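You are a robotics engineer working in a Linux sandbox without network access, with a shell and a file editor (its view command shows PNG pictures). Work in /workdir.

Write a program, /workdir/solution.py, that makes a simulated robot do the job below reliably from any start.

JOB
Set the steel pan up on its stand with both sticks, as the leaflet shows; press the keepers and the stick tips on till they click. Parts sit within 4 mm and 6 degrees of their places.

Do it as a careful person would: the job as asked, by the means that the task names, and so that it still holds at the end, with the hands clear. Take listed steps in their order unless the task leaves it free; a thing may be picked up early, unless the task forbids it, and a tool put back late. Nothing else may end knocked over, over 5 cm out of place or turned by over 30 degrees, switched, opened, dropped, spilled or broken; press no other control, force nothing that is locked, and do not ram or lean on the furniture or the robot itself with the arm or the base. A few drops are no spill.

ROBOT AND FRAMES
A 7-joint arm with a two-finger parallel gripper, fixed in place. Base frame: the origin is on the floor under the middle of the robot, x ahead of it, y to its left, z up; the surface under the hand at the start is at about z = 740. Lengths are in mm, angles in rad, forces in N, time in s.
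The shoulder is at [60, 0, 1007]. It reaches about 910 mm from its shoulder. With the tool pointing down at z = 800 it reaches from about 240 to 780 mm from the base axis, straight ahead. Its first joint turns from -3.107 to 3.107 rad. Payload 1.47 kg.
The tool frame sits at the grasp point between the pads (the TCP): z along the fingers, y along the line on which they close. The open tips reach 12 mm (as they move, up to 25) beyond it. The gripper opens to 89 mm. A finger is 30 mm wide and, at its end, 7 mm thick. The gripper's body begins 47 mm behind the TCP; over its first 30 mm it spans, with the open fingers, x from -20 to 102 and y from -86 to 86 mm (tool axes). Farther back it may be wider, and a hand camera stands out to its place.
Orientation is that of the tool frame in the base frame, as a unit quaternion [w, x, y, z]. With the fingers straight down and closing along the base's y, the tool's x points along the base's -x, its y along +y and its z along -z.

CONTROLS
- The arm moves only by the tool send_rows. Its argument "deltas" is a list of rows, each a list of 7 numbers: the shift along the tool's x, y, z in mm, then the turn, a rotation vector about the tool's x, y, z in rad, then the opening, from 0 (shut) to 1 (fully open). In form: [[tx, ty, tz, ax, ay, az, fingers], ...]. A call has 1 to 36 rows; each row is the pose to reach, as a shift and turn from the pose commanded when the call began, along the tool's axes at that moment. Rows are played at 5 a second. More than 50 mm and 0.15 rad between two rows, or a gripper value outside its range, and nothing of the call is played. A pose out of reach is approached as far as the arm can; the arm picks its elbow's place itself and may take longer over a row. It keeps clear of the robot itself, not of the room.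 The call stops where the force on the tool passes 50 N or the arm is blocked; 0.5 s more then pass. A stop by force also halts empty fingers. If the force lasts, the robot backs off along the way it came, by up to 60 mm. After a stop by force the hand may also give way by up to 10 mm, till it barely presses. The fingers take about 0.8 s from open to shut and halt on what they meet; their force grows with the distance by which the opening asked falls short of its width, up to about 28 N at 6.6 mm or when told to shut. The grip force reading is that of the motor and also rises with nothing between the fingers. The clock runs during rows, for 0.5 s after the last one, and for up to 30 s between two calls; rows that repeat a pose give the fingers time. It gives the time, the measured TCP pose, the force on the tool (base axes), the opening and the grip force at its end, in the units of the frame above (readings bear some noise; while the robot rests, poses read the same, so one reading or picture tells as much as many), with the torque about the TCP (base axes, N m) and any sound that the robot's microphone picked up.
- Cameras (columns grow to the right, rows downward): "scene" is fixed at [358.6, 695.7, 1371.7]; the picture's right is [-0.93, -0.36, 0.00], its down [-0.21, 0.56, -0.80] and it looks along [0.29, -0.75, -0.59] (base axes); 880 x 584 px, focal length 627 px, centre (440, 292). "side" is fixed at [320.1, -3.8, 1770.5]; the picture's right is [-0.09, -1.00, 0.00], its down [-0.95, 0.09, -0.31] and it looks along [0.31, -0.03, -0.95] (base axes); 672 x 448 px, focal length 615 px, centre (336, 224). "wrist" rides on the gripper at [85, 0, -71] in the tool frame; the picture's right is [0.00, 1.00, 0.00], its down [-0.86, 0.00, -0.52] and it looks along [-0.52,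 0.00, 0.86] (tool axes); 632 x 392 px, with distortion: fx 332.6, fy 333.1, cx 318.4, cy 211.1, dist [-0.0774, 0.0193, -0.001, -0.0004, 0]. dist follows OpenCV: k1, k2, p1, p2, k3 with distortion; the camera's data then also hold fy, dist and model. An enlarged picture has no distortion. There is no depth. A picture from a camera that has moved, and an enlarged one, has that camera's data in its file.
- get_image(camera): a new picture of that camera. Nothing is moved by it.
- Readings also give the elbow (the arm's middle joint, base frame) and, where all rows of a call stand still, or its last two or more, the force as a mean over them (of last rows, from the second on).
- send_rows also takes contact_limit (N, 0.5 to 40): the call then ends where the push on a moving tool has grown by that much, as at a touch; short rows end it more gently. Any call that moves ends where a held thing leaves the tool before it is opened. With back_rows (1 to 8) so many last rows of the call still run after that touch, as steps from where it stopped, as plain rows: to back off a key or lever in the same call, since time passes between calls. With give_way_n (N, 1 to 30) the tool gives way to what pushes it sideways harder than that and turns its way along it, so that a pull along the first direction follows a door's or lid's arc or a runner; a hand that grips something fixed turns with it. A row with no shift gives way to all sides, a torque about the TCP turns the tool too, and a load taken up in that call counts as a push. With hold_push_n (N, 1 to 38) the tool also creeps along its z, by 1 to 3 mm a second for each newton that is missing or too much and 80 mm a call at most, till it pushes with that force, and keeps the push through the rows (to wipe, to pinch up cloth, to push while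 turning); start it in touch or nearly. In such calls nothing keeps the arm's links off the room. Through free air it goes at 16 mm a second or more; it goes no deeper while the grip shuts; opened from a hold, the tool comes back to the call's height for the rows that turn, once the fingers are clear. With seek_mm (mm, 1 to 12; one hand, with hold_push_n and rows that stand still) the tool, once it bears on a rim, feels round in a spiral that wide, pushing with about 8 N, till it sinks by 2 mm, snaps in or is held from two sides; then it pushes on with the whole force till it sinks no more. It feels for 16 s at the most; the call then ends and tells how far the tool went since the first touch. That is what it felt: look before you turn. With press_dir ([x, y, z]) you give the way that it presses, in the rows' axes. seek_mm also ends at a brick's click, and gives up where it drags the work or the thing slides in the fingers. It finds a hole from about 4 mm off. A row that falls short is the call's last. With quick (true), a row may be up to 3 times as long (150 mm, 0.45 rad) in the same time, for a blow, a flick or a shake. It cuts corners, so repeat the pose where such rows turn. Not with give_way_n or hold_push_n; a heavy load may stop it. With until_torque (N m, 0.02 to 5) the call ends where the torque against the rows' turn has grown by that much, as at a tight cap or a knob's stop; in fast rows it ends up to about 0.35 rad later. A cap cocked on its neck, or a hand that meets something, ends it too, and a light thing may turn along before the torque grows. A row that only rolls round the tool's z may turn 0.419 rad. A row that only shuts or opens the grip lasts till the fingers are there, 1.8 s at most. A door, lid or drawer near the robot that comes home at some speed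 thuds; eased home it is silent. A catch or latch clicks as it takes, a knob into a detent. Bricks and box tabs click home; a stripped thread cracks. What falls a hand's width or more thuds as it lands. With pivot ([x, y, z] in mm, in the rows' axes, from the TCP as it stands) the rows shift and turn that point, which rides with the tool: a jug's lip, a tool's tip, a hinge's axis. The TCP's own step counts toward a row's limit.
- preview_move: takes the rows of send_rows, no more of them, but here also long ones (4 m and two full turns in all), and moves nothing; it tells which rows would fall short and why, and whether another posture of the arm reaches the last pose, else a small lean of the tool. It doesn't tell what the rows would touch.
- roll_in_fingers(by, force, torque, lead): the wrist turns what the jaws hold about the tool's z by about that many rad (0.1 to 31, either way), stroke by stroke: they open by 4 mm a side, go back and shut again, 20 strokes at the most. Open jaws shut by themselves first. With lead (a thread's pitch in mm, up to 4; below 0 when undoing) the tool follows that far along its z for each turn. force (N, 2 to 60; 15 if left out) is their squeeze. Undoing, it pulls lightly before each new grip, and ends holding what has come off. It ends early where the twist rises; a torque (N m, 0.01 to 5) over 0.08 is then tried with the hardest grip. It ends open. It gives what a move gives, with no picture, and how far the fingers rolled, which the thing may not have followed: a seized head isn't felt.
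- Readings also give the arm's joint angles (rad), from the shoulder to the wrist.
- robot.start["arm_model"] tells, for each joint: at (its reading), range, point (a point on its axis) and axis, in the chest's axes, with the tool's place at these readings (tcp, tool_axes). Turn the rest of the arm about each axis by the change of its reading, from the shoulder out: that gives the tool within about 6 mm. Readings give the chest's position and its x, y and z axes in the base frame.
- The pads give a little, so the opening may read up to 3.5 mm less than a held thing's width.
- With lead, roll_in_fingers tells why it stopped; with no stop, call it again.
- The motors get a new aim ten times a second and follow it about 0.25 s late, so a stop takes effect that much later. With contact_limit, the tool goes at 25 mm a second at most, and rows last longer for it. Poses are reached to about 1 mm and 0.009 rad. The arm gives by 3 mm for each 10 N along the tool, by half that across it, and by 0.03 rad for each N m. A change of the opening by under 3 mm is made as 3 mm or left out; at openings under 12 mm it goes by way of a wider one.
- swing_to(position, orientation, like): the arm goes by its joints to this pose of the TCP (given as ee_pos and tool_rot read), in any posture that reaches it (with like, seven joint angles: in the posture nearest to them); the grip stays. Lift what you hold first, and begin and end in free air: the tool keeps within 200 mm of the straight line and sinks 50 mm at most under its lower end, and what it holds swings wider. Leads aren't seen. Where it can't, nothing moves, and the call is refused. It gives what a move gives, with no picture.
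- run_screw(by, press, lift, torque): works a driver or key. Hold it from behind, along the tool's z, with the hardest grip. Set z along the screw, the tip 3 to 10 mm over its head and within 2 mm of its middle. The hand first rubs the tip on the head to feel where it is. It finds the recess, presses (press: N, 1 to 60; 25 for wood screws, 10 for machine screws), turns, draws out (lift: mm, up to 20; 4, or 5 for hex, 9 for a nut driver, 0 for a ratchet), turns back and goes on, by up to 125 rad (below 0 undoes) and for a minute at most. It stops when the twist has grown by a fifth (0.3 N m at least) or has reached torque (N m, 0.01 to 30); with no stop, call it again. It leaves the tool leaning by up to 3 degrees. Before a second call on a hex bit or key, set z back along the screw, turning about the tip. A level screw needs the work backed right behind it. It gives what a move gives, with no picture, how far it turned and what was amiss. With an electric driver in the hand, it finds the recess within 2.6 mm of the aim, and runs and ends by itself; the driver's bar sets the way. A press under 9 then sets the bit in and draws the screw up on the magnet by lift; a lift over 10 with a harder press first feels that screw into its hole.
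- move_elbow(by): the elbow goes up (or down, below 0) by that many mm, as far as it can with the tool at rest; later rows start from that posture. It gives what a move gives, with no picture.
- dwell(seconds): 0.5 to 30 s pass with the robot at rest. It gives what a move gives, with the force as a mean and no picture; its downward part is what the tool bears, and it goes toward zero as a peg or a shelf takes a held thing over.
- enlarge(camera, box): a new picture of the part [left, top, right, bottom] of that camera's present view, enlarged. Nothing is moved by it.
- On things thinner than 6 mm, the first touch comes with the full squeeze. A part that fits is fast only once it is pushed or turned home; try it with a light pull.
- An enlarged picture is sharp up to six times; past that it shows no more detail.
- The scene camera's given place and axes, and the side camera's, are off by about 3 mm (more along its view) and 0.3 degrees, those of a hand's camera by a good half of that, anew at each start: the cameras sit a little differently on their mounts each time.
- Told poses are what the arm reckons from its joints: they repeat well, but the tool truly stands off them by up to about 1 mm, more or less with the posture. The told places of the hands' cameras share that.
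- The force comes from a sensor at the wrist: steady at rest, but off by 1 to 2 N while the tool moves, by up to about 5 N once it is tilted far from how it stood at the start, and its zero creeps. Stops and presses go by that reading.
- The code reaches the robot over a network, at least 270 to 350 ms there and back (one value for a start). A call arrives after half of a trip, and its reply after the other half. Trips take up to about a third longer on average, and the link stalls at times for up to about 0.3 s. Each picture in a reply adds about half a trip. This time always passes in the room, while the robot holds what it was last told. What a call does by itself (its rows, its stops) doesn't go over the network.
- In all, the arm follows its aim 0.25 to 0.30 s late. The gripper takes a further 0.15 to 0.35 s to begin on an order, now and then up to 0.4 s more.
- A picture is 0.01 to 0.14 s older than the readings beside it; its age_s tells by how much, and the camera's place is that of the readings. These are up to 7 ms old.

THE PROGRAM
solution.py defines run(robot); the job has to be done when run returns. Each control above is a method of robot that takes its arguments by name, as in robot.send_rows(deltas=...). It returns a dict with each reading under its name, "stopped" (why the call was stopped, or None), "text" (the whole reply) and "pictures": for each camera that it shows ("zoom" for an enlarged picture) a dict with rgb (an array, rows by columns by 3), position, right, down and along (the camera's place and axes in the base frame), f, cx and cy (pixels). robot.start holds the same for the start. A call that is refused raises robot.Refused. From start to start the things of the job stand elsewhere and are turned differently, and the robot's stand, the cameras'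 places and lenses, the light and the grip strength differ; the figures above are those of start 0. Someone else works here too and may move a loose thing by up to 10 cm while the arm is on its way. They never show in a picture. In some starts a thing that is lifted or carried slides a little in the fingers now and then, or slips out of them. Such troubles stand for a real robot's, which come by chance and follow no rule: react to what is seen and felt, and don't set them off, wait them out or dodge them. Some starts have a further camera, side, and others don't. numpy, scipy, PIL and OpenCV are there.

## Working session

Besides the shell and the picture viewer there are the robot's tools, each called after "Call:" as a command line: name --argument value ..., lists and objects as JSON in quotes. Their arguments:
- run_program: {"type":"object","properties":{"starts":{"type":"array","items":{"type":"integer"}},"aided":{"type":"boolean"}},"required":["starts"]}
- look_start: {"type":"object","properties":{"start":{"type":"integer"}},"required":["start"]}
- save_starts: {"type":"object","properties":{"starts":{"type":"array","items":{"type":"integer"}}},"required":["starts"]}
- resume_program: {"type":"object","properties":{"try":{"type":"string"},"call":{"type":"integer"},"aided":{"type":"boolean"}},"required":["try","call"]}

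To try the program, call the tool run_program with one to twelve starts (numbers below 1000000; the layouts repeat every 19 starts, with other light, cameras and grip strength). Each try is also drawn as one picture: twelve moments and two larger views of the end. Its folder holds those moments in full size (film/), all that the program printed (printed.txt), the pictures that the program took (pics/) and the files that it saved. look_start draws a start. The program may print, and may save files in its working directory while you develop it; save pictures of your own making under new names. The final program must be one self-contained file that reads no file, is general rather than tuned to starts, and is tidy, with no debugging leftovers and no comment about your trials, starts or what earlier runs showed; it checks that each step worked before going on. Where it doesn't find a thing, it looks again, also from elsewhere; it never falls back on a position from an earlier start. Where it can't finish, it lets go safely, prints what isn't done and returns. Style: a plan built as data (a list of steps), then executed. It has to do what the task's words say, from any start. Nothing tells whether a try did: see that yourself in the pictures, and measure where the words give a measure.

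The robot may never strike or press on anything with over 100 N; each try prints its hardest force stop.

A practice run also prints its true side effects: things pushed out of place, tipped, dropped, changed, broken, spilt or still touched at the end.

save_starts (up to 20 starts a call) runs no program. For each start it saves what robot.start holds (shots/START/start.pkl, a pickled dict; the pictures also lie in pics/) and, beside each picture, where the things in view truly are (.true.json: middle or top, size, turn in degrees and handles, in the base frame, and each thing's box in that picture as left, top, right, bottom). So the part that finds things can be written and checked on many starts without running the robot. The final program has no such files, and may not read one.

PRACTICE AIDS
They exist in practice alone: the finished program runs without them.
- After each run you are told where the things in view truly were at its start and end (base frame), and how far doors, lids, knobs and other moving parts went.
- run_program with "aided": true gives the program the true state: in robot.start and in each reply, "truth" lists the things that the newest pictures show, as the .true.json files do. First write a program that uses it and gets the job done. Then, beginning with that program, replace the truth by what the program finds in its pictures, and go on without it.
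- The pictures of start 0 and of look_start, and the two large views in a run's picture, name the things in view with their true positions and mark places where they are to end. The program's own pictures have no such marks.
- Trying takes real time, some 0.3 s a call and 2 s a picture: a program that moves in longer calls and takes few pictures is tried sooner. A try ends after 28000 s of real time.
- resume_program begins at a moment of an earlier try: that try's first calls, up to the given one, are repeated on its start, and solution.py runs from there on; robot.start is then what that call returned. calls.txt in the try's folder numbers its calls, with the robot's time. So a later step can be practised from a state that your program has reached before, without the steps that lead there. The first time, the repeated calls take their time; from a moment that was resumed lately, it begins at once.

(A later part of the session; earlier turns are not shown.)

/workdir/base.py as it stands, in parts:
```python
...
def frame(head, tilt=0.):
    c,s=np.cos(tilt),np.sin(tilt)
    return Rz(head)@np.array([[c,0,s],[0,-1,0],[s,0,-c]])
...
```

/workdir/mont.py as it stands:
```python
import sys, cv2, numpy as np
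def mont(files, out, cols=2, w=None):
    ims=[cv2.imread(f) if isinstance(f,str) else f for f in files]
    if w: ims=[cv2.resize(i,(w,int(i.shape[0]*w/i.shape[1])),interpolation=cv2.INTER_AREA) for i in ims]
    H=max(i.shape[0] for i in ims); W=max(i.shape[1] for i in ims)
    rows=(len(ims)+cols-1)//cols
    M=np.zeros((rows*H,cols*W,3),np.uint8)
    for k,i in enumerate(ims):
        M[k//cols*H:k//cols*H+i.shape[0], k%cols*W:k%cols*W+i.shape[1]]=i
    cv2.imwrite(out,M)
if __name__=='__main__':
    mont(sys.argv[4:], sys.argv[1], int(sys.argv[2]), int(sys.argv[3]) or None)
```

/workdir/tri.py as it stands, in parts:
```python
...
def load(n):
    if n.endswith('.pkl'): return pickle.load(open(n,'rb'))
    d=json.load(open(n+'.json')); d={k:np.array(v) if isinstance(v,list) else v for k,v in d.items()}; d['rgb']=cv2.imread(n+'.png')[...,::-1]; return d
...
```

View /workdir/v/a.png

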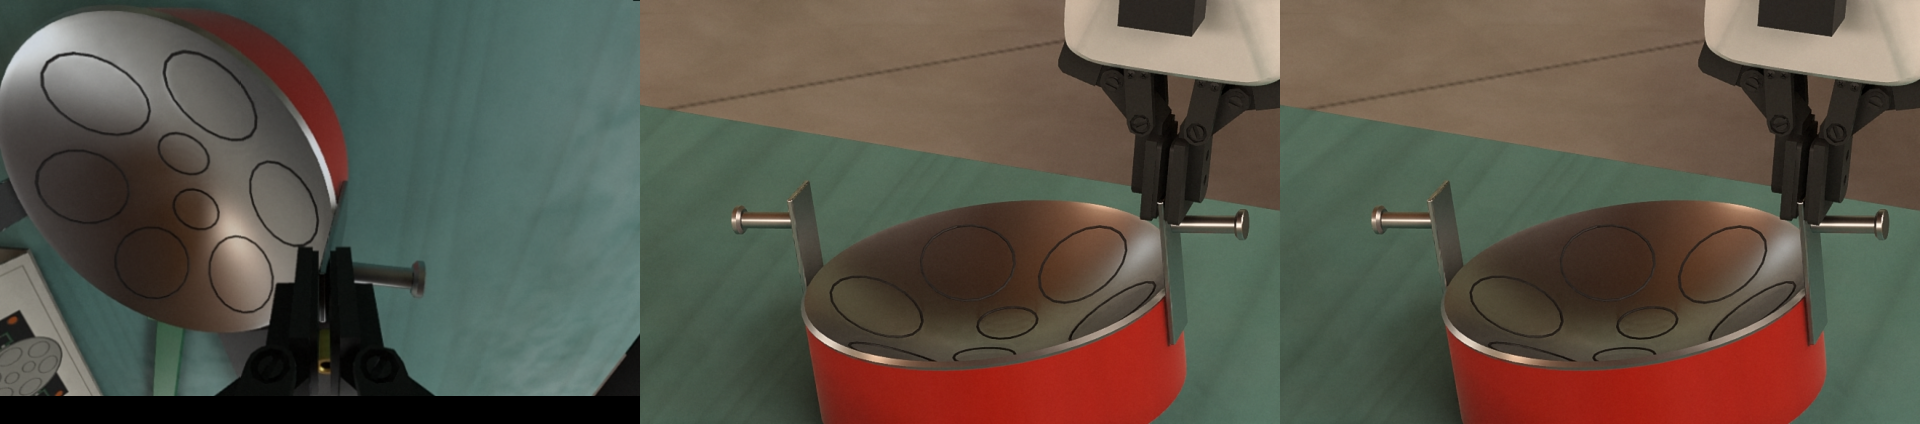

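```bash
mkdir -p /workdir/src; cd /workdir; cat > src/10_geom.py <<'E'
import cv2
import numpy as np
from scipy.ndimage import gaussian_filter1d, maximum_filter1d
from scipy.spatial.transform import Rotation

DEG = np.pi / 180
UP = np.array([0.0, 0.0, 1.0])
inv = np.linalg.inv


# ---------------------------------------------------------------- poses (4 x 4, mm)

def shift(x=0.0, y=0.0, z=0.0):
    T = np.eye(4)
    T[:3, 3] = x, y, z
    return T


def turn(x=0.0, y=0.0, z=0.0):
    T = np.eye(4)
    T[:3, :3] = Rotation.from_rotvec([x, y, z]).as_matrix()
    return T


def twist(v):
    """The pose given by a shift and a rotation vector."""
    return shift(*v[:3]) @ turn(*v[3:6])


def untwist(T):
    return np.r_[T[:3, 3], Rotation.from_matrix(T[:3, :3]).as_rotvec()]


def apply(T, points):
    return np.asarray(points, float) @ T[:3, :3].T + T[:3, 3]


def heading(T):
    return np.arctan2(T[1, 0], T[0, 0])


def wrap(angle, period=2 * np.pi):
    return (angle + period / 2) % period - period / 2


def hand(head=0.0, tilt=0.0):
    """Fingers down, the camera towards the heading, then tilted to point that way."""
    return turn(z=head) @ turn(y=-tilt) @ turn(x=np.pi)


# ---------------------------------------------------------------- shapes

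class Solid:
    """A body swept through rings (half x, half y, z), square or round, as a mesh."""

    def __init__(self, rings, sides=4, at=np.eye(4)):
        if sides == 4:
            unit = np.array([[1, 1], [-1, 1], [-1, -1], [1, -1]], float)
        else:
            a = np.arange(sides) * 2 * np.pi / sides
            unit = np.c_[np.cos(a), np.sin(a)]
        rings = np.array(rings, float)
        local = np.concatenate([np.c_[unit * r[:2], np.full(sides, r[2])] for r in rings])
        self.points = apply(at, local)
        self.at, self.round = at, sides != 4
        self.low, self.high = local.min(0), local.max(0)
        i = np.arange((len(rings) - 1) * sides)
        nxt = i - i % sides + (i + 1) % sides
        self.quads = np.c_[i, nxt, nxt + sides, i + sides]
        closed = np.allclose(rings[0], rings[-1])
        first = 0 if closed else sides
        self.edges = np.r_[np.c_[i, nxt, i, (i - sides) % len(i)][first:], np.c_[nxt, nxt + sides, i, nxt]]


def block(hx, hy, z0, z1, bevel=0.0, sides=4, at=np.eye(4)):
    top = [(hx, hy, z1 - bevel), (hx - bevel, hy - bevel, z1)] if bevel else [(hx, hy, z1)]
    return Solid([(0, 0, z0), (hx, hy, z0), *top, (0, 0, z1)], sides, at)


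def sleeve(outer, inner, z0, z1, mouth, sides=4, at=np.eye(4)):
    """A wall round a hole whose upper rim is bevelled by mouth."""
    flare = (inner[0] + mouth, inner[1] + mouth)
    return Solid([(*outer, z0), (*outer, z1), (*flare, z1), (*inner, z1 - mouth), (*inner, z0), (*outer, z0)],
                 sides, at)


class Shape:
    """Some solids taken as one rigid thing."""

    def __init__(self, *solids):
        self.solids = solids
        v0 = np.cumsum([0] + [len(s.points) for s in solids])
        f0 = np.cumsum([0] + [len(s.quads) for s in solids])
        self.points = P = np.concatenate([s.points for s in solids])
        self.quads = Q = np.concatenate([s.quads + v for s, v in zip(solids, v0)])
        edges = np.concatenate([s.edges + [v, v, f, f] for s, v, f in zip(solids, v0, f0)])
        normals = np.cross(P[Q[:, 2]] - P[Q[:, 0]], P[Q[:, 3]] - P[Q[:, 1]])
        self.normals = normals / np.linalg.norm(normals, axis=1, keepdims=True)
        self.edges = edges
        self.crease = np.sum(self.normals[edges[:, 2]] * self.normals[edges[:, 3]], 1) < np.cos(32 * DEG)
        self.triangles = np.r_[Q[:, :3], Q[:, [0, 2, 3]]]

    def hides(self, T, points):
        """Which of the points lie behind this shape; T and the points are in a camera's frame."""
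        A, B, C = apply(T, self.points)[self.triangles].transpose(1, 0, 2)
        duals = np.stack([np.cross(B, C), np.cross(C, A), np.cross(A, B)])
        volume = np.sum(A * duals[0], 1)
        facing = volume < -1e-3
        weights = (duals[:, facing] / volume[facing, None]) @ points.T
        nearer = weights.sum(0) > 1 + 0.6 / np.linalg.norm(points, axis=1)
        return ((weights.min(0) >= 0) & nearer).any(0)


# ---------------------------------------------------------------- pictures

class View:
    """A picture with its camera's pose and lens."""

    def __init__(self, picture):
        self.rgb = np.asarray(picture["rgb"], np.float32)
        self.size = np.array(self.rgb.shape[1::-1])
        self.pose = shift(*picture["position"])
        axes = np.c_[picture["right"], picture["down"], picture["along"]]
        self.pose[:3, :3] = Rotation.from_matrix(axes).as_matrix()
        self.focal = np.array([picture["f"], picture.get("fy", picture["f"])], float)
        self.centre = np.array([picture["cx"], picture["cy"]], float) - 0.5
        self.dist = np.array(picture.get("dist", np.zeros(5)), float)
        self.covers = []

    def pixels(self, points):
        """Where points given in the camera's frame show."""
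        x, y = np.clip(points[:, :2] / np.maximum(points[:, 2:], 1.0), -3, 3).T
        k1, k2, p1, p2, k3 = self.dist
        r = x * x + y * y
        gain = 1 + r * (k1 + r * (k2 + r * k3))
        bent = np.c_[x * gain + 2 * p1 * x * y + p2 * (r + 2 * x * x), y * gain + 2 * p2 * x * y + p1 * (r + 2 * y * y)]
        return bent * self.focal + self.centre

    def project(self, points):
        return self.pixels(apply(inv(self.pose), np.atleast_2d(points)))

    def on_plane(self, pixels, z):
        """The points at height z that show at these pixels."""
        flat = (np.atleast_2d(pixels) - self.centre) / self.focal
        flat = cv2.undistortPoints(flat[:, None].astype(float), np.eye(3), self.dist)[:, 0]
        rays = np.c_[flat, np.ones(len(flat))] @ self.pose[:3, :3].T
        return self.pose[:3, 3] + rays * ((z - self.pose[2, 3]) / np.minimum(rays[:, 2:], -1e-3))

    def inside(self, pixels, margin=0):
        return ((pixels >= margin) & (pixels <= self.size - 1 - margin)).all(1)
E
cat > src/20_fit.py <<'E'


# ---------------------------------------------------------------- fitting shapes to the edges in pictures

class Trace:
    """The visible edges of a shape in one view, cut into pieces, and the picture's edges across each piece."""

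    def __init__(self, view, shape, T, reach, others=()):
        self.view = view
        points = apply(T, shape.points)
        front = np.sum((shape.normals @ T[:3, :3].T) * points[shape.quads[:, 0]], 1) < 0
        a, b = front[shape.edges[:, 2]], front[shape.edges[:, 3]]
        drawn = (a != b) | (a & shape.crease)
        ends, outline = shape.edges[drawn, :2], (a != b)[drawn]
        pixels = view.pixels(points)
        length = np.linalg.norm(pixels[ends[:, 1]] - pixels[ends[:, 0]], axis=1)
        count = np.where(length > 1.5, np.clip(np.ceil(length / 12), 1, 80), 0).astype(int)
        edge = np.repeat(np.arange(len(ends)), count)
        share = (np.arange(len(edge)) - np.repeat(np.cumsum(count) - count, count) + 0.5) / count[edge]
        start, run = points[ends[edge, 0]], points[ends[edge, 1]] - points[ends[edge, 0]]
        middle = start + run * share[:, None]
        at = view.pixels(middle)
        seen = view.inside(at, 4) & (middle[:, 2] > 20)
        for cover, place in [(shape, T), *view.covers, *others]:
            seen[seen] = ~cover.hides(place, middle[seen])
        edge, middle, self.at = edge[seen], middle[seen], at[seen]
        along = view.pixels(middle + run[seen] * 0.5 / count[edge, None]) - self.at
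        half = np.linalg.norm(along, axis=1)
        self.across = np.c_[along[:, 1], -along[:, 0]] / np.maximum(half, 1e-6)[:, None]
        self.weight = np.minimum(half / 6, 1)
        self.outline = outline[edge]
        self.points = apply(inv(T), middle)
        self.ends, self.share = ends[edge], share[seen]
        self.scale = view.focal[0] / middle[:, 2]
        self.span = int(np.clip(reach * np.median(self.scale), 4, 60)) + 3 if len(edge) else 4
        self.steps = np.arange(-self.span, self.span + 1.0)
        self.peaks = np.zeros((len(edge), len(self.steps)))
        self.places = self.peaks + self.steps
        if len(edge):
            self.scan(along)

    def scan(self, along):
        """Find how strong the picture's edges are across each piece, and where they lie to a part of a pixel."""
        grid = self.at[:, None] + self.steps[:, None] * self.across[:, None]
        lines = [(grid + along[:, None] * t).astype(np.float32) for t in np.linspace(-0.8, 0.8, 7)]
        colour = np.mean([cv2.remap(self.view.rgb, line, None, cv2.INTER_LINEAR, borderMode=cv2.BORDER_REPLICATE)
                          for line in lines], 0)
        slope = gaussian_filter1d(np.sqrt(colour + 8), 0.8, axis=1, order=1, mode="nearest")
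        slope = np.linalg.norm(slope, axis=2)
        before, after = np.roll(slope, 1, 1), np.roll(slope, -1, 1)
        peak = (slope > before) & (slope >= after)
        peak[:, [0, -1]] = False
        self.places += peak * 0.5 * (before - after) / np.minimum(before - 2 * slope + after, -1e-9)
        self.peaks = peak * slope ** 2 / (slope ** 2 + 0.25 ** 2)

    def offsets(self, T):
        return np.sum((self.view.pixels(apply(T, self.points)) - self.at) * self.across, 1)


def solve(traces, slopes, x, sigma, search):
    """The change of the parameters x that lays the traces best on the pictures' edges."""
    span = max(t.span for t in traces)

    def stack(name):
        return np.concatenate([np.pad(getattr(t, name), [(0, 0), (span - t.span,) * 2]) for t in traces])

    peaks, places = stack("peaks"), stack("places")
    weight = np.concatenate([t.weight for t in traces])
    scale = np.concatenate([t.scale for t in traces])
    J = slopes * sigma
    rows = np.arange(len(J))[:, None]
    fine = np.maximum(0.7, 0.2 * scale)[:, None]

    def pull(step, width):
        miss = places - (J @ step)[:, None]
        belief = peaks * np.exp(-0.5 * (miss / width) ** 2)
        total = belief.sum(1)
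        return (belief * places).sum(1) / (total + 1e-9), belief.max(1), total / (total + 0.15)

    def refine(step, widths):
        for width in widths:
            target, _, trust = pull(step, fine * width)
            w = weight * trust / (2 * fine[:, 0] * width) ** 2
            step = np.linalg.solve((J.T * w) @ J + np.eye(len(x)), (J.T * w) @ target - x / sigma)
        return step

    def merit(step):
        return weight @ pull(step, fine * 1.3)[1] - 0.5 * np.sum((step + x / sigma) ** 2)

    steps = [refine(np.zeros(len(x)), (2, 1.4, 1, 1))]
    if search:
        blur = max(1.0, span / 12)
        table = gaussian_filter1d(maximum_filter1d(peaks, int(2 * blur) | 1, axis=1), blur, axis=1)
        table[:, [0, -1]] = 0
        draws = np.random.default_rng(0).normal(size=(len(x), 3000)) * np.linspace(0.2, 1.2, 3000)
        score = weight @ table[rows, np.clip(np.rint(J @ draws).astype(int) + span, 0, 2 * span)]
        steps += [refine(draws[:, k], (4, 3, 2, 1.4, 1, 1)) for k in np.argsort(-score)[:6]]
    step = max(steps, key=merit)
    return step * sigma, pull(step, fine * 2)[1]


def align(items, place, sigma, reach, rounds=3):
    """Fit parameters of spread sigma; place(x) gives the pose of each (view, shape, others) in its camera's frame.

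    Returns the parameters, the share of the outlines that the pictures bear out, and how much outline was seen."""
    sigma = np.asarray(sigma, float)
    x = np.zeros(len(sigma))
    for k in range(rounds):
        traces = [Trace(view, shape, T, reach if k == 0 else reach / 3, others)
                  for (view, shape, others), T in zip(items, place(x))]
        weight = np.concatenate([t.weight * t.outline for t in traces])
        if weight.sum() < 2:
            return x, 0.0, 0.0
        slopes = np.array([np.concatenate([t.offsets(T) for t, T in zip(traces, place(x + d))]) / d.sum()
                           for d in np.diag(sigma * 0.02)]).T
        step, support = solve(traces, slopes, x, sigma, k == 0)
        x = x + step
    return x, weight @ (support > 0.3) / weight.sum(), weight.sum()
E
cat src/10_geom.py src/20_fit.py > core.py
cat > dbg.py <<'E'
import pickle, json
from core import *
from mont import mont
np.set_printoptions(precision=2,suppress=True,linewidth=200)
def loadpic(n):
    if n.endswith('.pkl'): return pickle.load(open(n,'rb'))
    d=json.load(open(n+'.json')); d={k:np.array(v) if isinstance(v,list) else v for k,v in d.items()}; d['rgb']=cv2.imread(n+'.png')[...,::-1]; return d
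def draw(view, things, k=1, gain=1.0):
    im=np.clip(view.rgb[...,::-1]*gain,0,255).astype(np.uint8)
    im=cv2.resize(im,None,fx=k,fy=k,interpolation=cv2.INTER_CUBIC)
    for shape,T in things:
        t=Trace(view,shape,T,1)
        for p,a,w,pk,pl in zip(t.at,t.across,t.weight,t.peaks,t.places):
            d=np.array([-a[1],a[0]])*w*2.5
            ok=(pk*(abs(pl)<1.5)).max()>0.3
            P=lambda q: tuple(int(v) for v in np.rint(((q+.5)*k-.5)*16))
            cv2.line(im,P(p-d),P(p+d),(0,255,0) if ok else (255,0,255),1,cv2.LINE_AA,4)
    return im
def shapefit(views, build, p0, sig, iters=6, reach=2.5):
    """build(params dict) -> list of (view, shape, T_obj_in_cam)"""
    names=list(p0); x0=np.array([p0[n] for n in names],float); sigma=np.array([sig[n] for n in names],float); x=np.zeros(len(names))
    B=lambda x: build(dict(zip(names,x0+x)))
    for it in range(iters):
        b=B(x); tr=[Trace(v,s,T,reach if it<2 else 1) for v,s,T in b]
        J=[]
        for d in np.diag(sigma*0.02):
            o=[]
            for t,(v,s,T) in zip(tr,B(x+d)):
                P=s.points[t.ends[:,0]]*(1-t.share[:,None])+s.points[t.ends[:,1]]*t.share[:,None]
                o.append(np.sum((v.pixels(apply(T,P))-t.at)*t.across,1))
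            J.append(np.concatenate(o)/d.sum())
        step,sup=solve(tr,np.array(J).T,x,sigma,it==0); x=x+step
    print('support',(sup>.3).mean())
    return dict(zip(names,x0+x)),B(x)
E
cat > m_plinth.py <<'E'
from dbg import *
names=['over','plinth','plinthz','sockR','sockRz','sockR2','sockR2z','sockL','sockLz','brace','pan','ear','ear3']
pics=[loadpic(f'runs/003_start0/{n}.pkl') for n in names]; views=[View(p) for p in pics]
def plinth(p):
    S=[block(p['L'],p['W'],0,p['h'])]
    for s in (1,-1):
        S.append(sleeve((p['ox'],p['oy']),(p['ix'],p['iy']),p['h'],p['sz'],p['m'],at=shift(s*p['sx'],p['sy'])))
        S.append(sleeve((p['br'],)*2,(p['bi'],)*2,p['h'],p['bz'],p['bm'],24,at=shift(s*p['bx'],p['by'])))
    return Shape(*S)
p0=dict(x=608,y=-43,z=740,a=-83*DEG,L=165,W=58,h=20,ox=13.7,oy=18.7,ix=8.5,iy=13.5,sz=50,m=1.6,sx=112,sy=0,br=10.2,bi=5.4,bz=52,bm=1.6,bx=148,by=-36,c0=0,c1=0,c2=0,c3=0,c4=0,c5=0,du=0,dv=0,dzu=0,dzv=0)
sig={k:1. for k in p0}; sig.update(a=.01,z=.3,L=.1,W=.1,c0=1.5,c1=1.5,c2=2,c3=.003,c4=.003,c5=.003,ix=.3,iy=.3,m=.3,bm=.3,bi=.3,sz=2,du=.001,dv=.001,dzu=.3,dzv=.3)
import copy
def build(p):
    s=plinth(p); T=shift(p['x'],p['y'],p['z'])@turn(z=p['a']); C=twist([p[f'c{i}'] for i in range(6)])
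    out=[]
    for v,n in zip(views,names):
        v=copy.copy(v); v.centre=v.centre+([p['dzu'],p['dzv']] if n.endswith('z') else [p['du'],p['dv']])
        out.append((v,s,inv(v.pose@C)@T))
    return out
p,b=shapefit(views,build,p0,sig,8)
print({k:round(float(v),4 if k in('a','c3','c4','c5') else 2) for k,v in p.items()}, p['a']/DEG)
mont([draw(v,[(s,T)],1,1.6) for v,s,T in b][1:10],'v/a.png',3)
E
time python3 m_plinth.py
```

```text
support 0.8876132930513595
{'x': 608.43, 'y': -41.39, 'z': 740.14, 'a': -1.4433, 'L': 164.84, 'W': 57.64, 'h': 19.09, 'ox': 14.02, 'oy': 18.96, 'ix': 8.35, 'iy': 13.36, 'sz': 51.98, 'm': 1.52, 'sx': 112.16, 'sy': 0.19, 'br': 10.39, 'bi': 5.36, 'bz': 50.14, 'bm': 1.58, 'bx': 148.09, 'by': -37.67, 'c0': -1.25, 'c1': -0.92, 'c2': 1.38, 'c3': -0.0029, 'c4': -0.0005, 'c5': -0.0005, 'du': -0.0, 'dv': 0.0, 'dzu': 0.25, 'dzv': -0.19} -82.69744549816855
real	0m1.982s
user	0m2.563s
sys	0m0.357s
```

View /workdir/v/a.png

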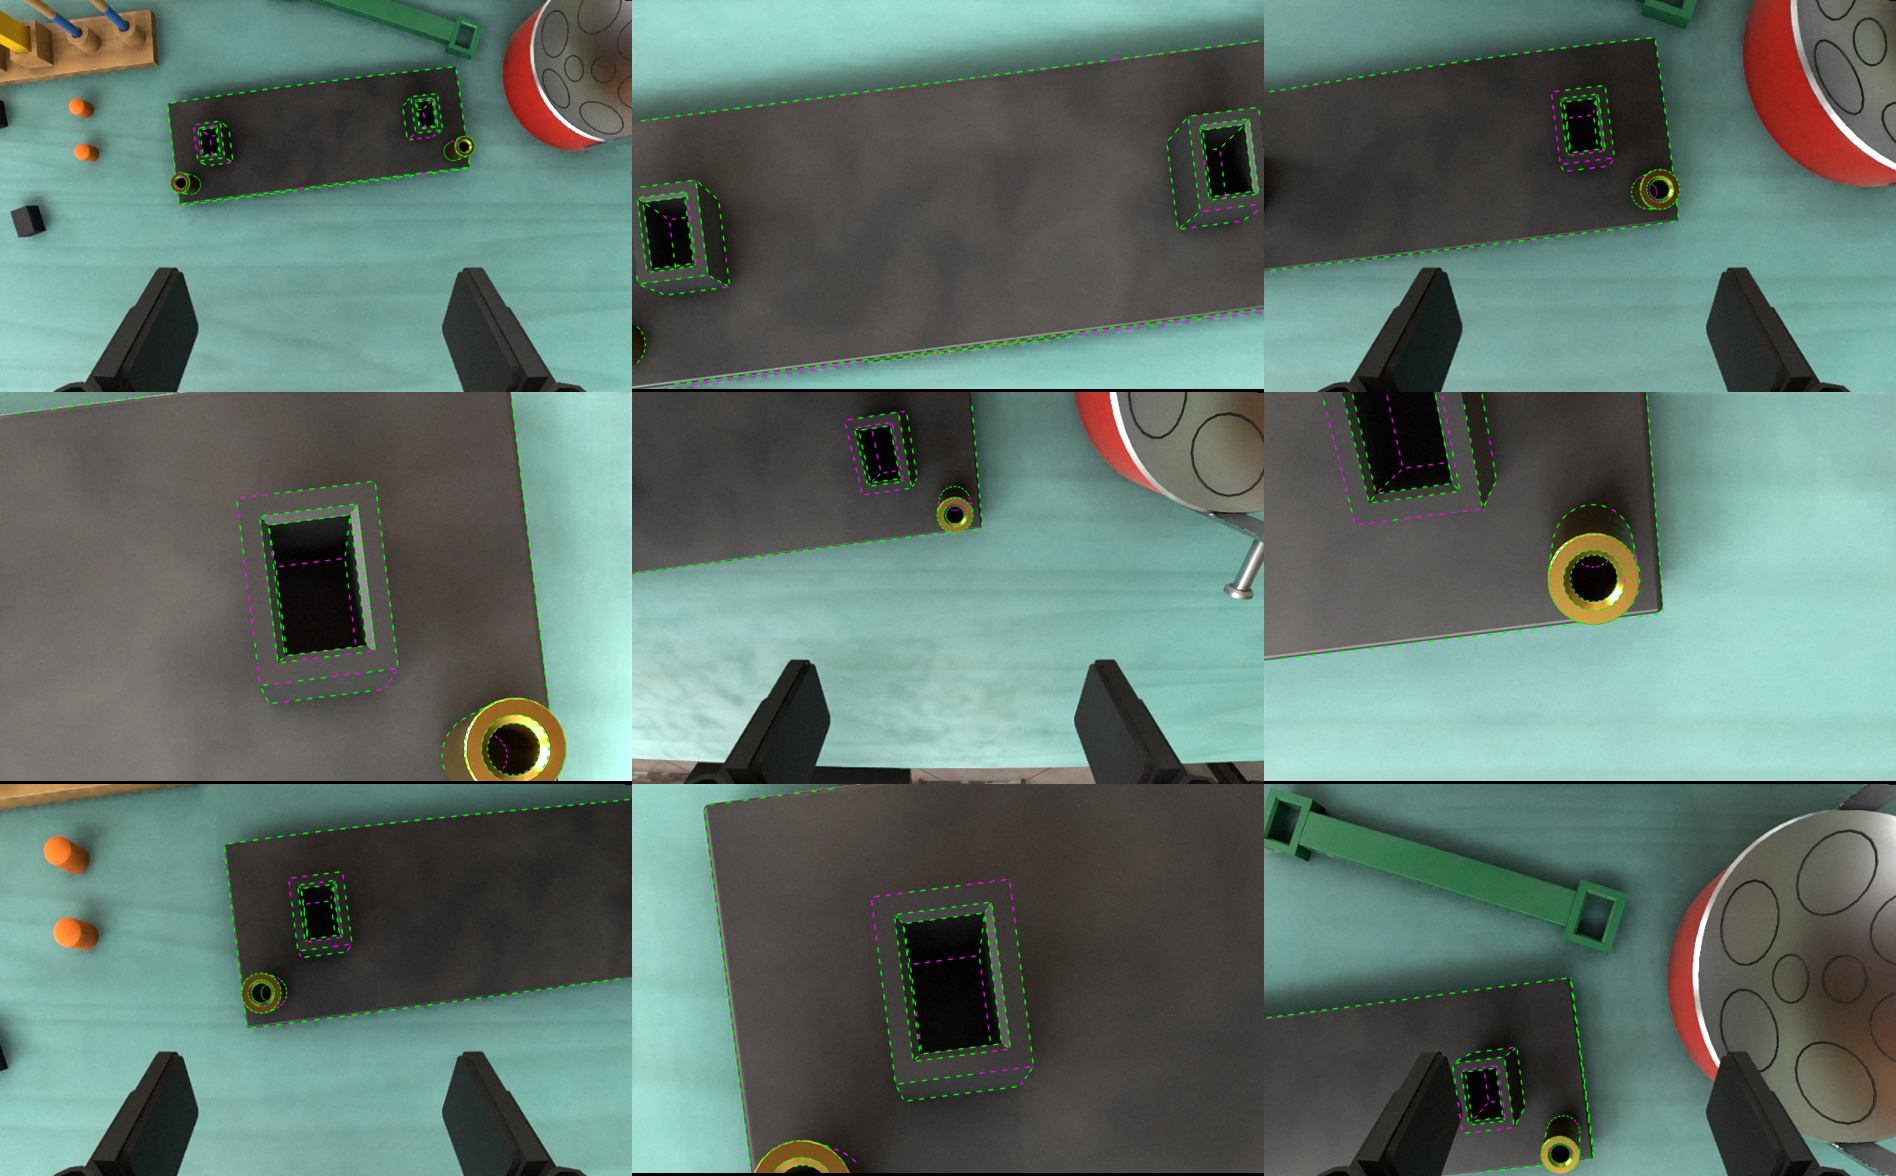

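```bash
cd /workdir; cat > m_rest.py <<'E'
from dbg import *
import sys
C=twist([-0.6,-.92,1.38,-.0029,-.0005,-.0005])
def vs(names,run='003'): return [View(loadpic(f'runs/{run}_start0/{n}.pkl')) for n in names]
def show(p): print({k:round(float(v),2) for k,v in p.items()})
ims=[]
def go(views,make,p0,sig,ks):
    s={k:1. for k in p0}; s.update(sig)
    def build(p):
        return [(v,sh,inv(v.pose@C)@T) for v in views for sh,T in make(p)]
    p,b=shapefit(views,build,p0,s,8); show(p)
    for k in ks: ims.append(draw(views[k],[(s,T) for v,s,T in b if v is views[k]],1,1.4))
# brace
def brace(p):
    S=[block(p['bl'],p['bw'],p['b0'],p['b1'])]+[sleeve((p['ox'],p['oy']),(p['ix'],p['iy']),0,p['h'],p['m'],at=shift(s*p['sx'])) for s in (1,-1)]
    return [(Shape(*S),shift(p['x'],p['y'],740)@turn(z=p['a']*DEG))]
go(vs(['brace','bracez','pan','plinth','sockR']),brace,dict(x=760,y=-108,a=-108,bl=96,bw=12,b0=0,b1=12,ox=16,oy=20,ix=8.8,iy=13.8,h=12,m=1.5,sx=112),dict(h=.2,ix=.3,iy=.3,m=.3,bl=.01,a=.5),[0,1])
# rack
def post(p):
    S=[block(p['px'],p['py'],0,p['fz'])]
    for s in (1,-1):
        hy=(p['py']-p['slot'])/2
        S.append(block(p['px'],hy,p['fz'],p['H'],p['bev'],at=shift(0,s*(p['slot']+hy))))
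    return Shape(*S)
def rack(p):
    T=shift(p['x'],p['y'],740)@turn(z=p['a']*DEG)
    S=[block(p['L'],p['W'],0,p['h'])]
    for x in (p['x0'],p['x1']): S.append(block(p['ox'],p['oy'],p['h'],p['sz'],at=shift(x)))
    for x in (p['x2'],p['x3']): S.append(block(p['r'],p['r'],p['h'],p['rz'],sides=24,at=shift(x)))
    for x in (p['x0'],p['x1']):
        S.append(block(p['px'],p['py'],p['sz'],p['fz'],at=shift(x)))
        for s in (1,-1):
            hy=(p['py']-p['slot'])/2
            S.append(block(p['px'],hy,p['fz'],p['H'],p['bev'],at=shift(x,s*(p['slot']+hy))))
    for x in (p['x2'],p['x3']): S.append(block(p['sr'],p['sr'],p['rz'],p['sH'],p['sb'],sides=24,at=shift(x)))
    return [(Shape(*S),T)]
go(vs(['posts','postsz','sticks','sticksz','plinth','over']),rack,dict(x=718,y=261,a=-85,L=110,W=32,h=12,x0=-90,x1=-30,x2=35,x3=90,ox=15,oy=20,sz=36,r=11,rz=32,px=8,py=13,fz=154,slot=4.5,H=178,bev=1.5,sr=5,sH=147,sb=1.2),dict(a=.5,L=.2,px=.2,py=.2,slot=.5,bev=.4,sr=.2,sb=.3,fz=3,sz=2,rz=2,ox=2,oy=2,x0=.1,H=.4,sH=.4),[0,1,2,3])
def keeper(p): return [(Shape(block(p['hx'],p['hy'],0,p['h'],p['b'])),shift(p['x'],p['y'],740)@turn(z=p['a']*DEG))]
go(vs(['keeper','keeperz','plinth','over']),keeper,dict(x=510,y=307,a=-71,hx=11.5,hy=16.5,h=17,b=.5),dict(b=.1,h=.5),[1])
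def tip(p): return [(Shape(Solid([(0,0,0),(p['r'],p['r'],0),(p['r'],p['r'],p['h']),(p['r']*.75,p['r']*.75,p['h']+(p['H']-p['h'])*.66),(0,0,p['H'])],24)),shift(p['x'],p['y'],740))]
go(vs(['tip','tipz','plinth','sockL','posts','sticks']),tip,dict(x=591,y=231,r=9.5,h=17,H=21),{},[1,3])
def pan(p):
    R=p['R']
    S=[Solid([(0,0,0),(R,R,0),(R,R,p['h']),(R-p['lip'],R-p['lip'],p['h']),(0,0,p['h']-15)],48)]
    for s in (0,np.pi):
        S.append(block(p['t'],p['w'],p['z0'],p['H'],at=turn(z=s)@shift(p['sx'])))
        at=turn(z=s)@shift(0,0,p['pz'])@turn(y=np.pi/2)
        S.append(block(p['pr'],p['pr'],p['sx']+p['t'],p['e0'],sides=16,at=at)); S.append(block(p['hr'],p['hr'],p['e0'],p['e1'],sides=16,at=at))
    return [(Shape(*S),shift(p['x'],p['y'],740)@turn(z=p['a']*DEG))]
go(vs(['pan','panz','ear','earz','ear2','ear2z','ear3','ear3z','sockR','brace','sockR2']),pan,dict(x=685,y=-354,a=0,R=90.5,h=58,lip=2,t=1.3,w=12,z0=25,H=102,sx=91.5,pz=86,pr=3.8,e0=122.5,e1=127,hr=7),dict(a=.5,h=2,z0=5,t=.3,H=.4,e1=.3,pr=.3),[0,2,3,5,7,8,9])
mont(ims,'v/a.png',4)
E
time python3 m_rest.py
```

```text
support 0.9578947368421052
{'x': 760.67, 'y': -107.38, 'a': -107.73, 'bl': 96.0, 'bw': 11.86, 'b0': 0.02, 'b1': 11.45, 'ox': 15.99, 'oy': 20.0, 'ix': 8.87, 'iy': 13.7, 'h': 12.02, 'm': 1.48, 'sx': 112.07}
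support 0.8990486257928119
{'x': 718.37, 'y': 261.86, 'a': -84.63, 'L': 109.97, 'W': 32.07, 'h': 11.35, 'x0': -89.99, 'x1': -30.0, 'x2': 35.04, 'x3': 90.1, 'ox': 15.99, 'oy': 21.23, 'sz': 35.67, 'r': 12.98, 'rz': 35.2, 'px': 8.03, 'py': 13.05, 'fz': 152.07, 'slot': 4.55, 'H': 177.62, 'bev': 2.32, 'sr': 5.04, 'sH': 147.01, 'sb': 1.19}
support 0.9873949579831933
{'x': 510.07, 'y': 307.79, 'a': -71.11, 'hx': 11.43, 'hy': 16.35, 'h': 16.81, 'b': 0.31}
support 0.717391304347826
{'x': 591.59, 'y': 231.61, 'r': 9.49, 'h': 17.56, 'H': 21.44}
support 0.872278664731495
{'x': 685.67, 'y': -353.41, 'a': -0.13, 'R': 89.05, 'h': 58.18, 'lip': 2.0, 't': 1.06, 'w': 11.82, 'z0': 30.0, 'H': 101.63, 'sx': 91.51, 'pz': 85.33, 'pr': 3.49, 'e0': 122.95, 'e1': 127.05, 'hr': 6.35}
real	0m6.396s
user	0m7.971s
sys	0m0.274s
```

View /workdir/v/a.png

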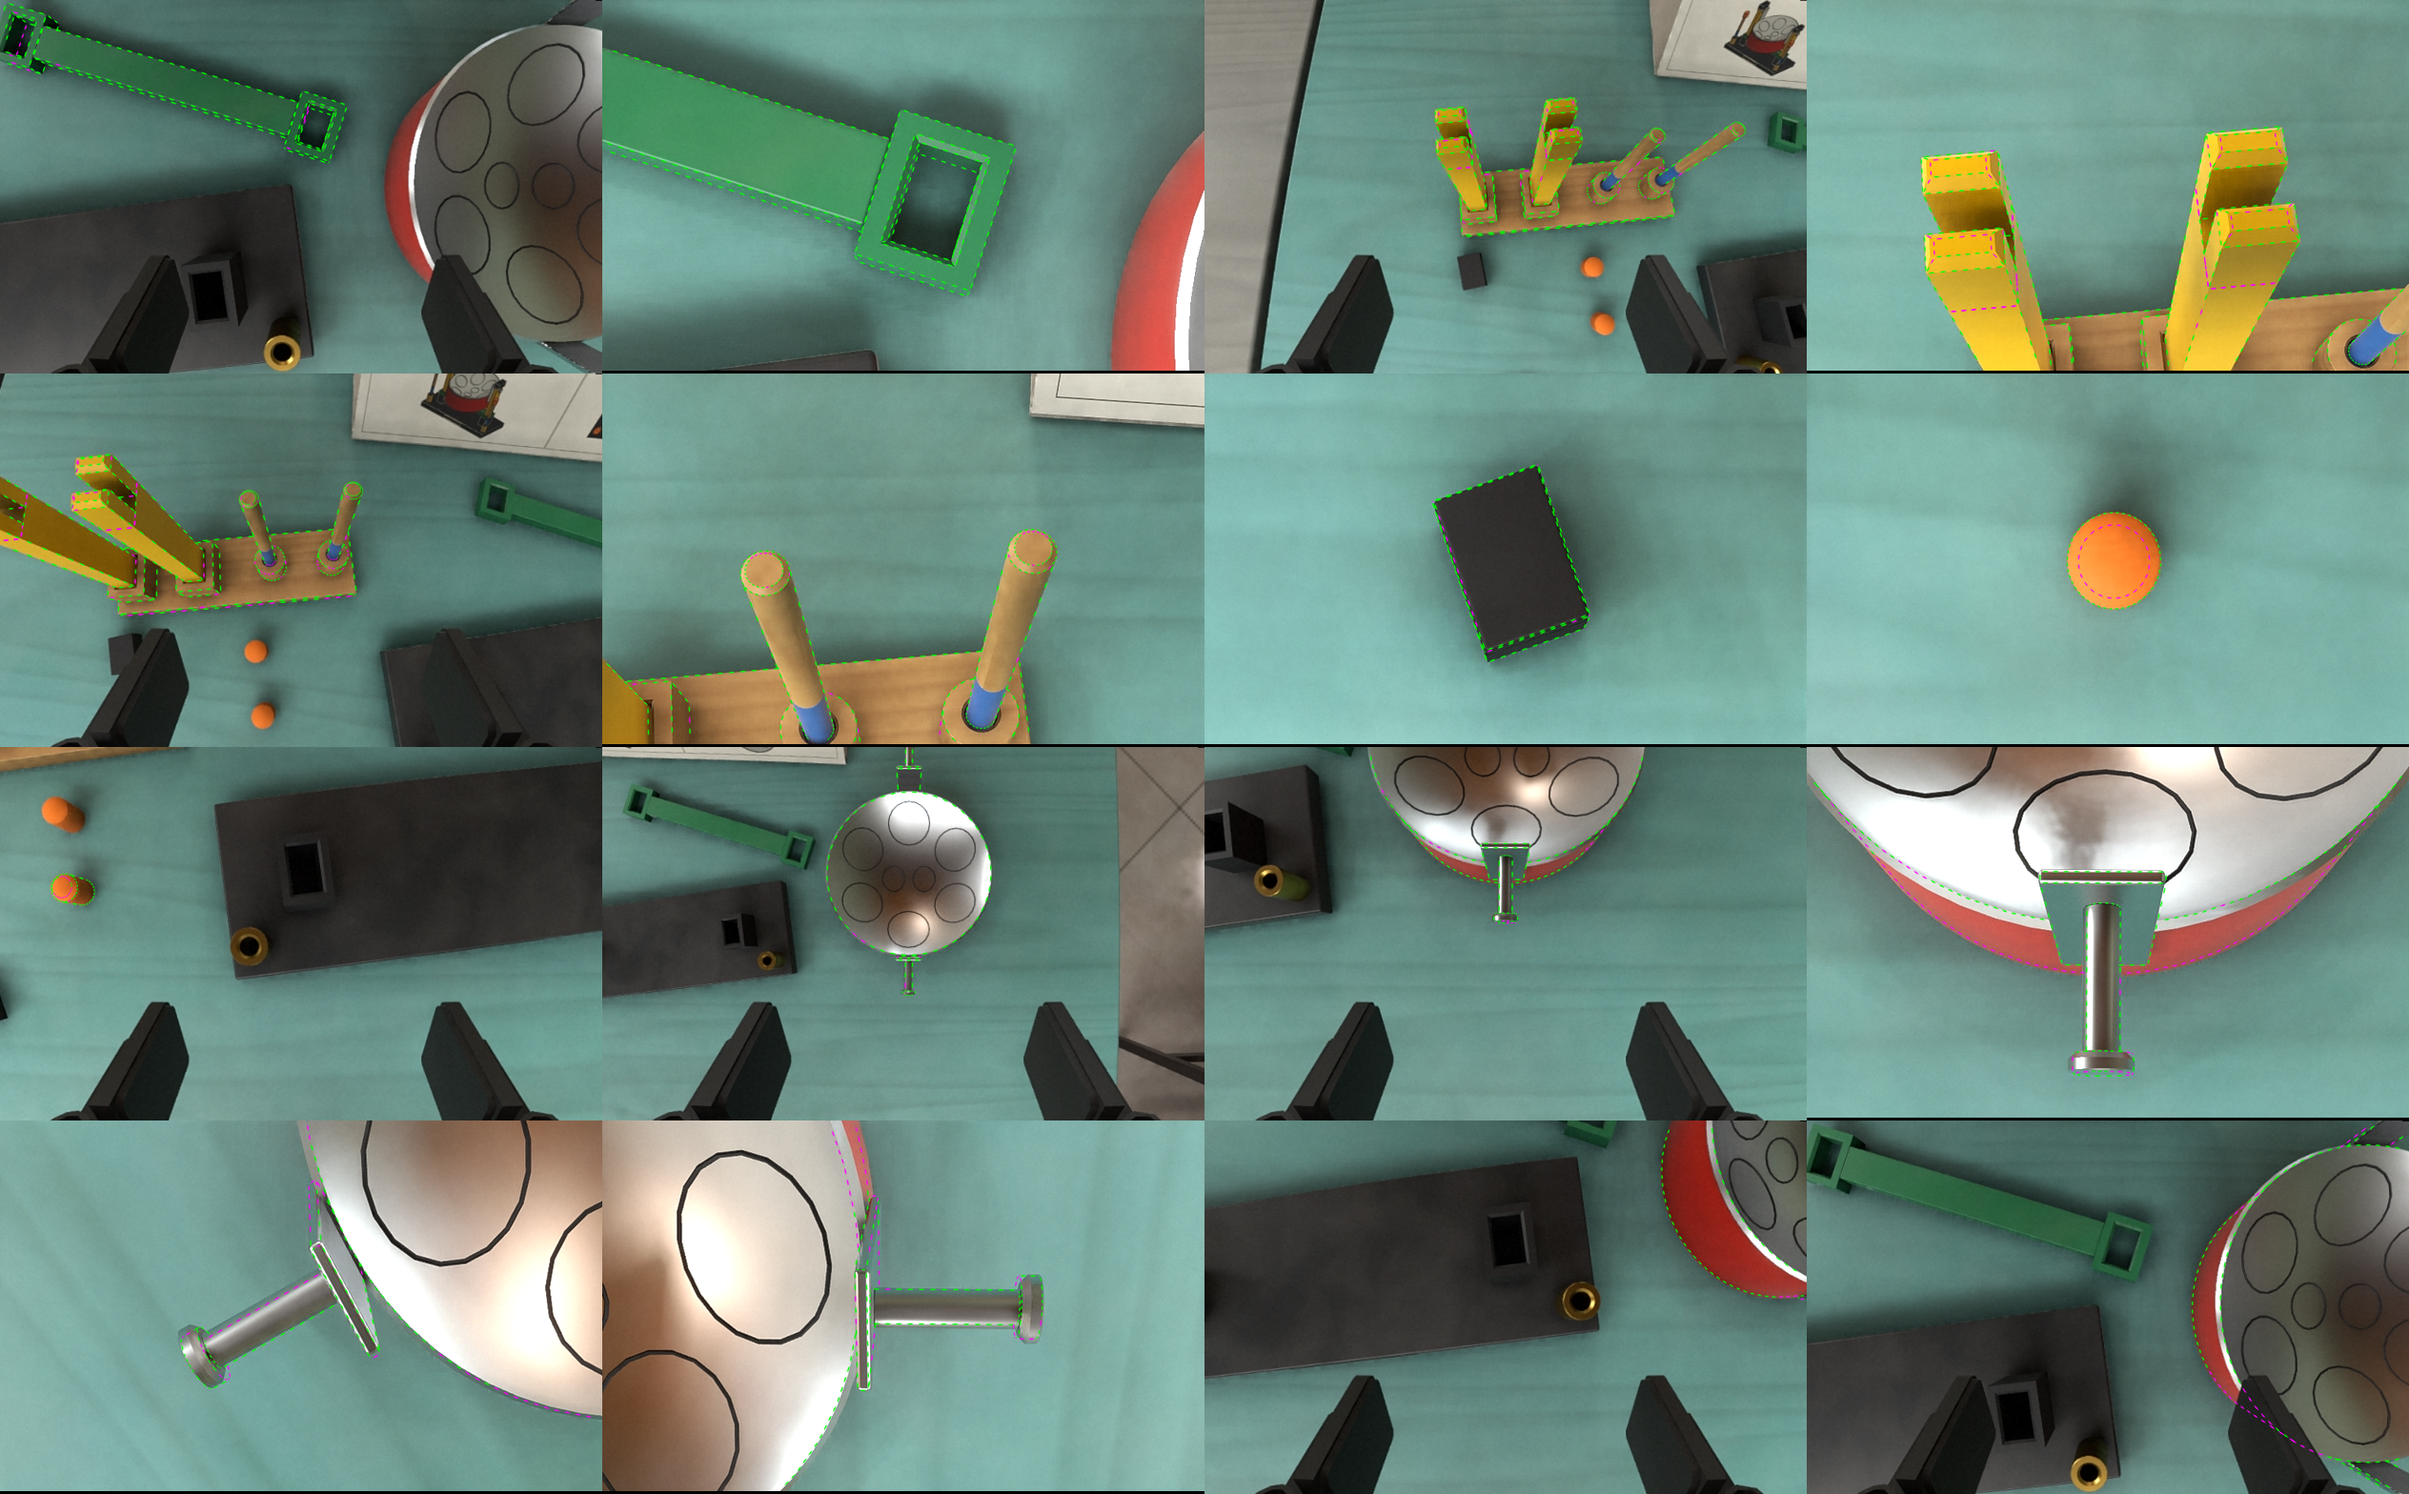

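```bash
cd /workdir; cat > m_pan.py <<'E'
exec(open('m_rest.py').read().split('# brace')[0])
def pan(p):
    R=p['R']; B=p['B']
    S=[Solid([(0,0,0),(p['R0'],p['R0'],0),(R,R,p['h0']),(B,B,p['h0']+.3),(B,B,p['h']),(p['Ri'],p['Ri'],p['hi']),(0,0,p['h']-15)],48)]
    for s in (0,np.pi):
        S.append(block(p['t'],p['w'],p['z0'],p['H'],at=turn(z=s)@shift(p['sx'])))
        at=turn(z=s)@shift(0,0,p['pz'])@turn(y=np.pi/2)
        r,h=p['pr'],p['hr']
        S.append(Solid([(0,0,92.7),(r,r,92.7),(r,r,p['e0']),(p['hr0'],p['hr0'],p['e0']),(h,h,p['e2']),(h,h,p['e1']),(0,0,p['e1'])],16,at))
    return [(Shape(*S),shift(p['x'],p['y'],740)@turn(z=p['a']*DEG))]
V=vs(['pan','panz','ear','earz','ear2','ear2z','ear3','ear3z','sockR','brace','sockR2','bracez','plinth','over'])
go(V,pan,dict(x=685.5,y=-353.5,a=0,R=90,R0=89,B=91,h0=56,h=59,Ri=88.5,hi=59,t=1.2,w=12,z0=30,H=102,sx=91.5,pz=86,pr=3.5,e0=122.7,e2=124,e1=127,hr=6.5,hr0=5),dict(a=.5,z0=2,t=.2,H=.3,e1=.3,pr=.3,B=.3,R=.3,hr0=.3),[2,3,5,7,8,9,11,12])
mont(ims,'v/a.png',3)
a=cv2.imread('runs/002_start0/pics/014_zoom.png')[0:240,290:620]
cv2.imwrite('v/b.png',cv2.resize(a,None,fx=3,fy=3,interpolation=cv2.INTER_CUBIC))
E
python3 m_pan.py
python3 - <<'E'
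import cv2,numpy as np
from mont import mont
f=lambda n,g=3: cv2.resize(np.clip(cv2.imread(n)[230:392,100:540].astype(float)*g,0,255).astype(np.uint8),None,fx=2,fy=2,interpolation=cv2.INTER_CUBIC)
mont([f('runs/004_start0/w%d.png'%w) for w in (89,45,20,0)]+[f('runs/003_start0/plinth.png'),f('runs/005_start0/held.png')],'v/c.png',2)
E
```

```text
support 0.9384151593453919
{'x': 685.61, 'y': -353.39, 'a': -0.15, 'R': 90.04, 'R0': 89.9, 'B': 90.88, 'h0': 54.68, 'h': 55.48, 'Ri': 88.95, 'hi': 58.32, 't': 1.05, 'w': 11.81, 'z0': 30.35, 'H': 101.77, 'sx': 91.47, 'pz': 85.63, 'pr': 3.42, 'e0': 122.88, 'e2': 124.45, 'e1': 126.8, 'hr': 7.0, 'hr0': 4.99}
```

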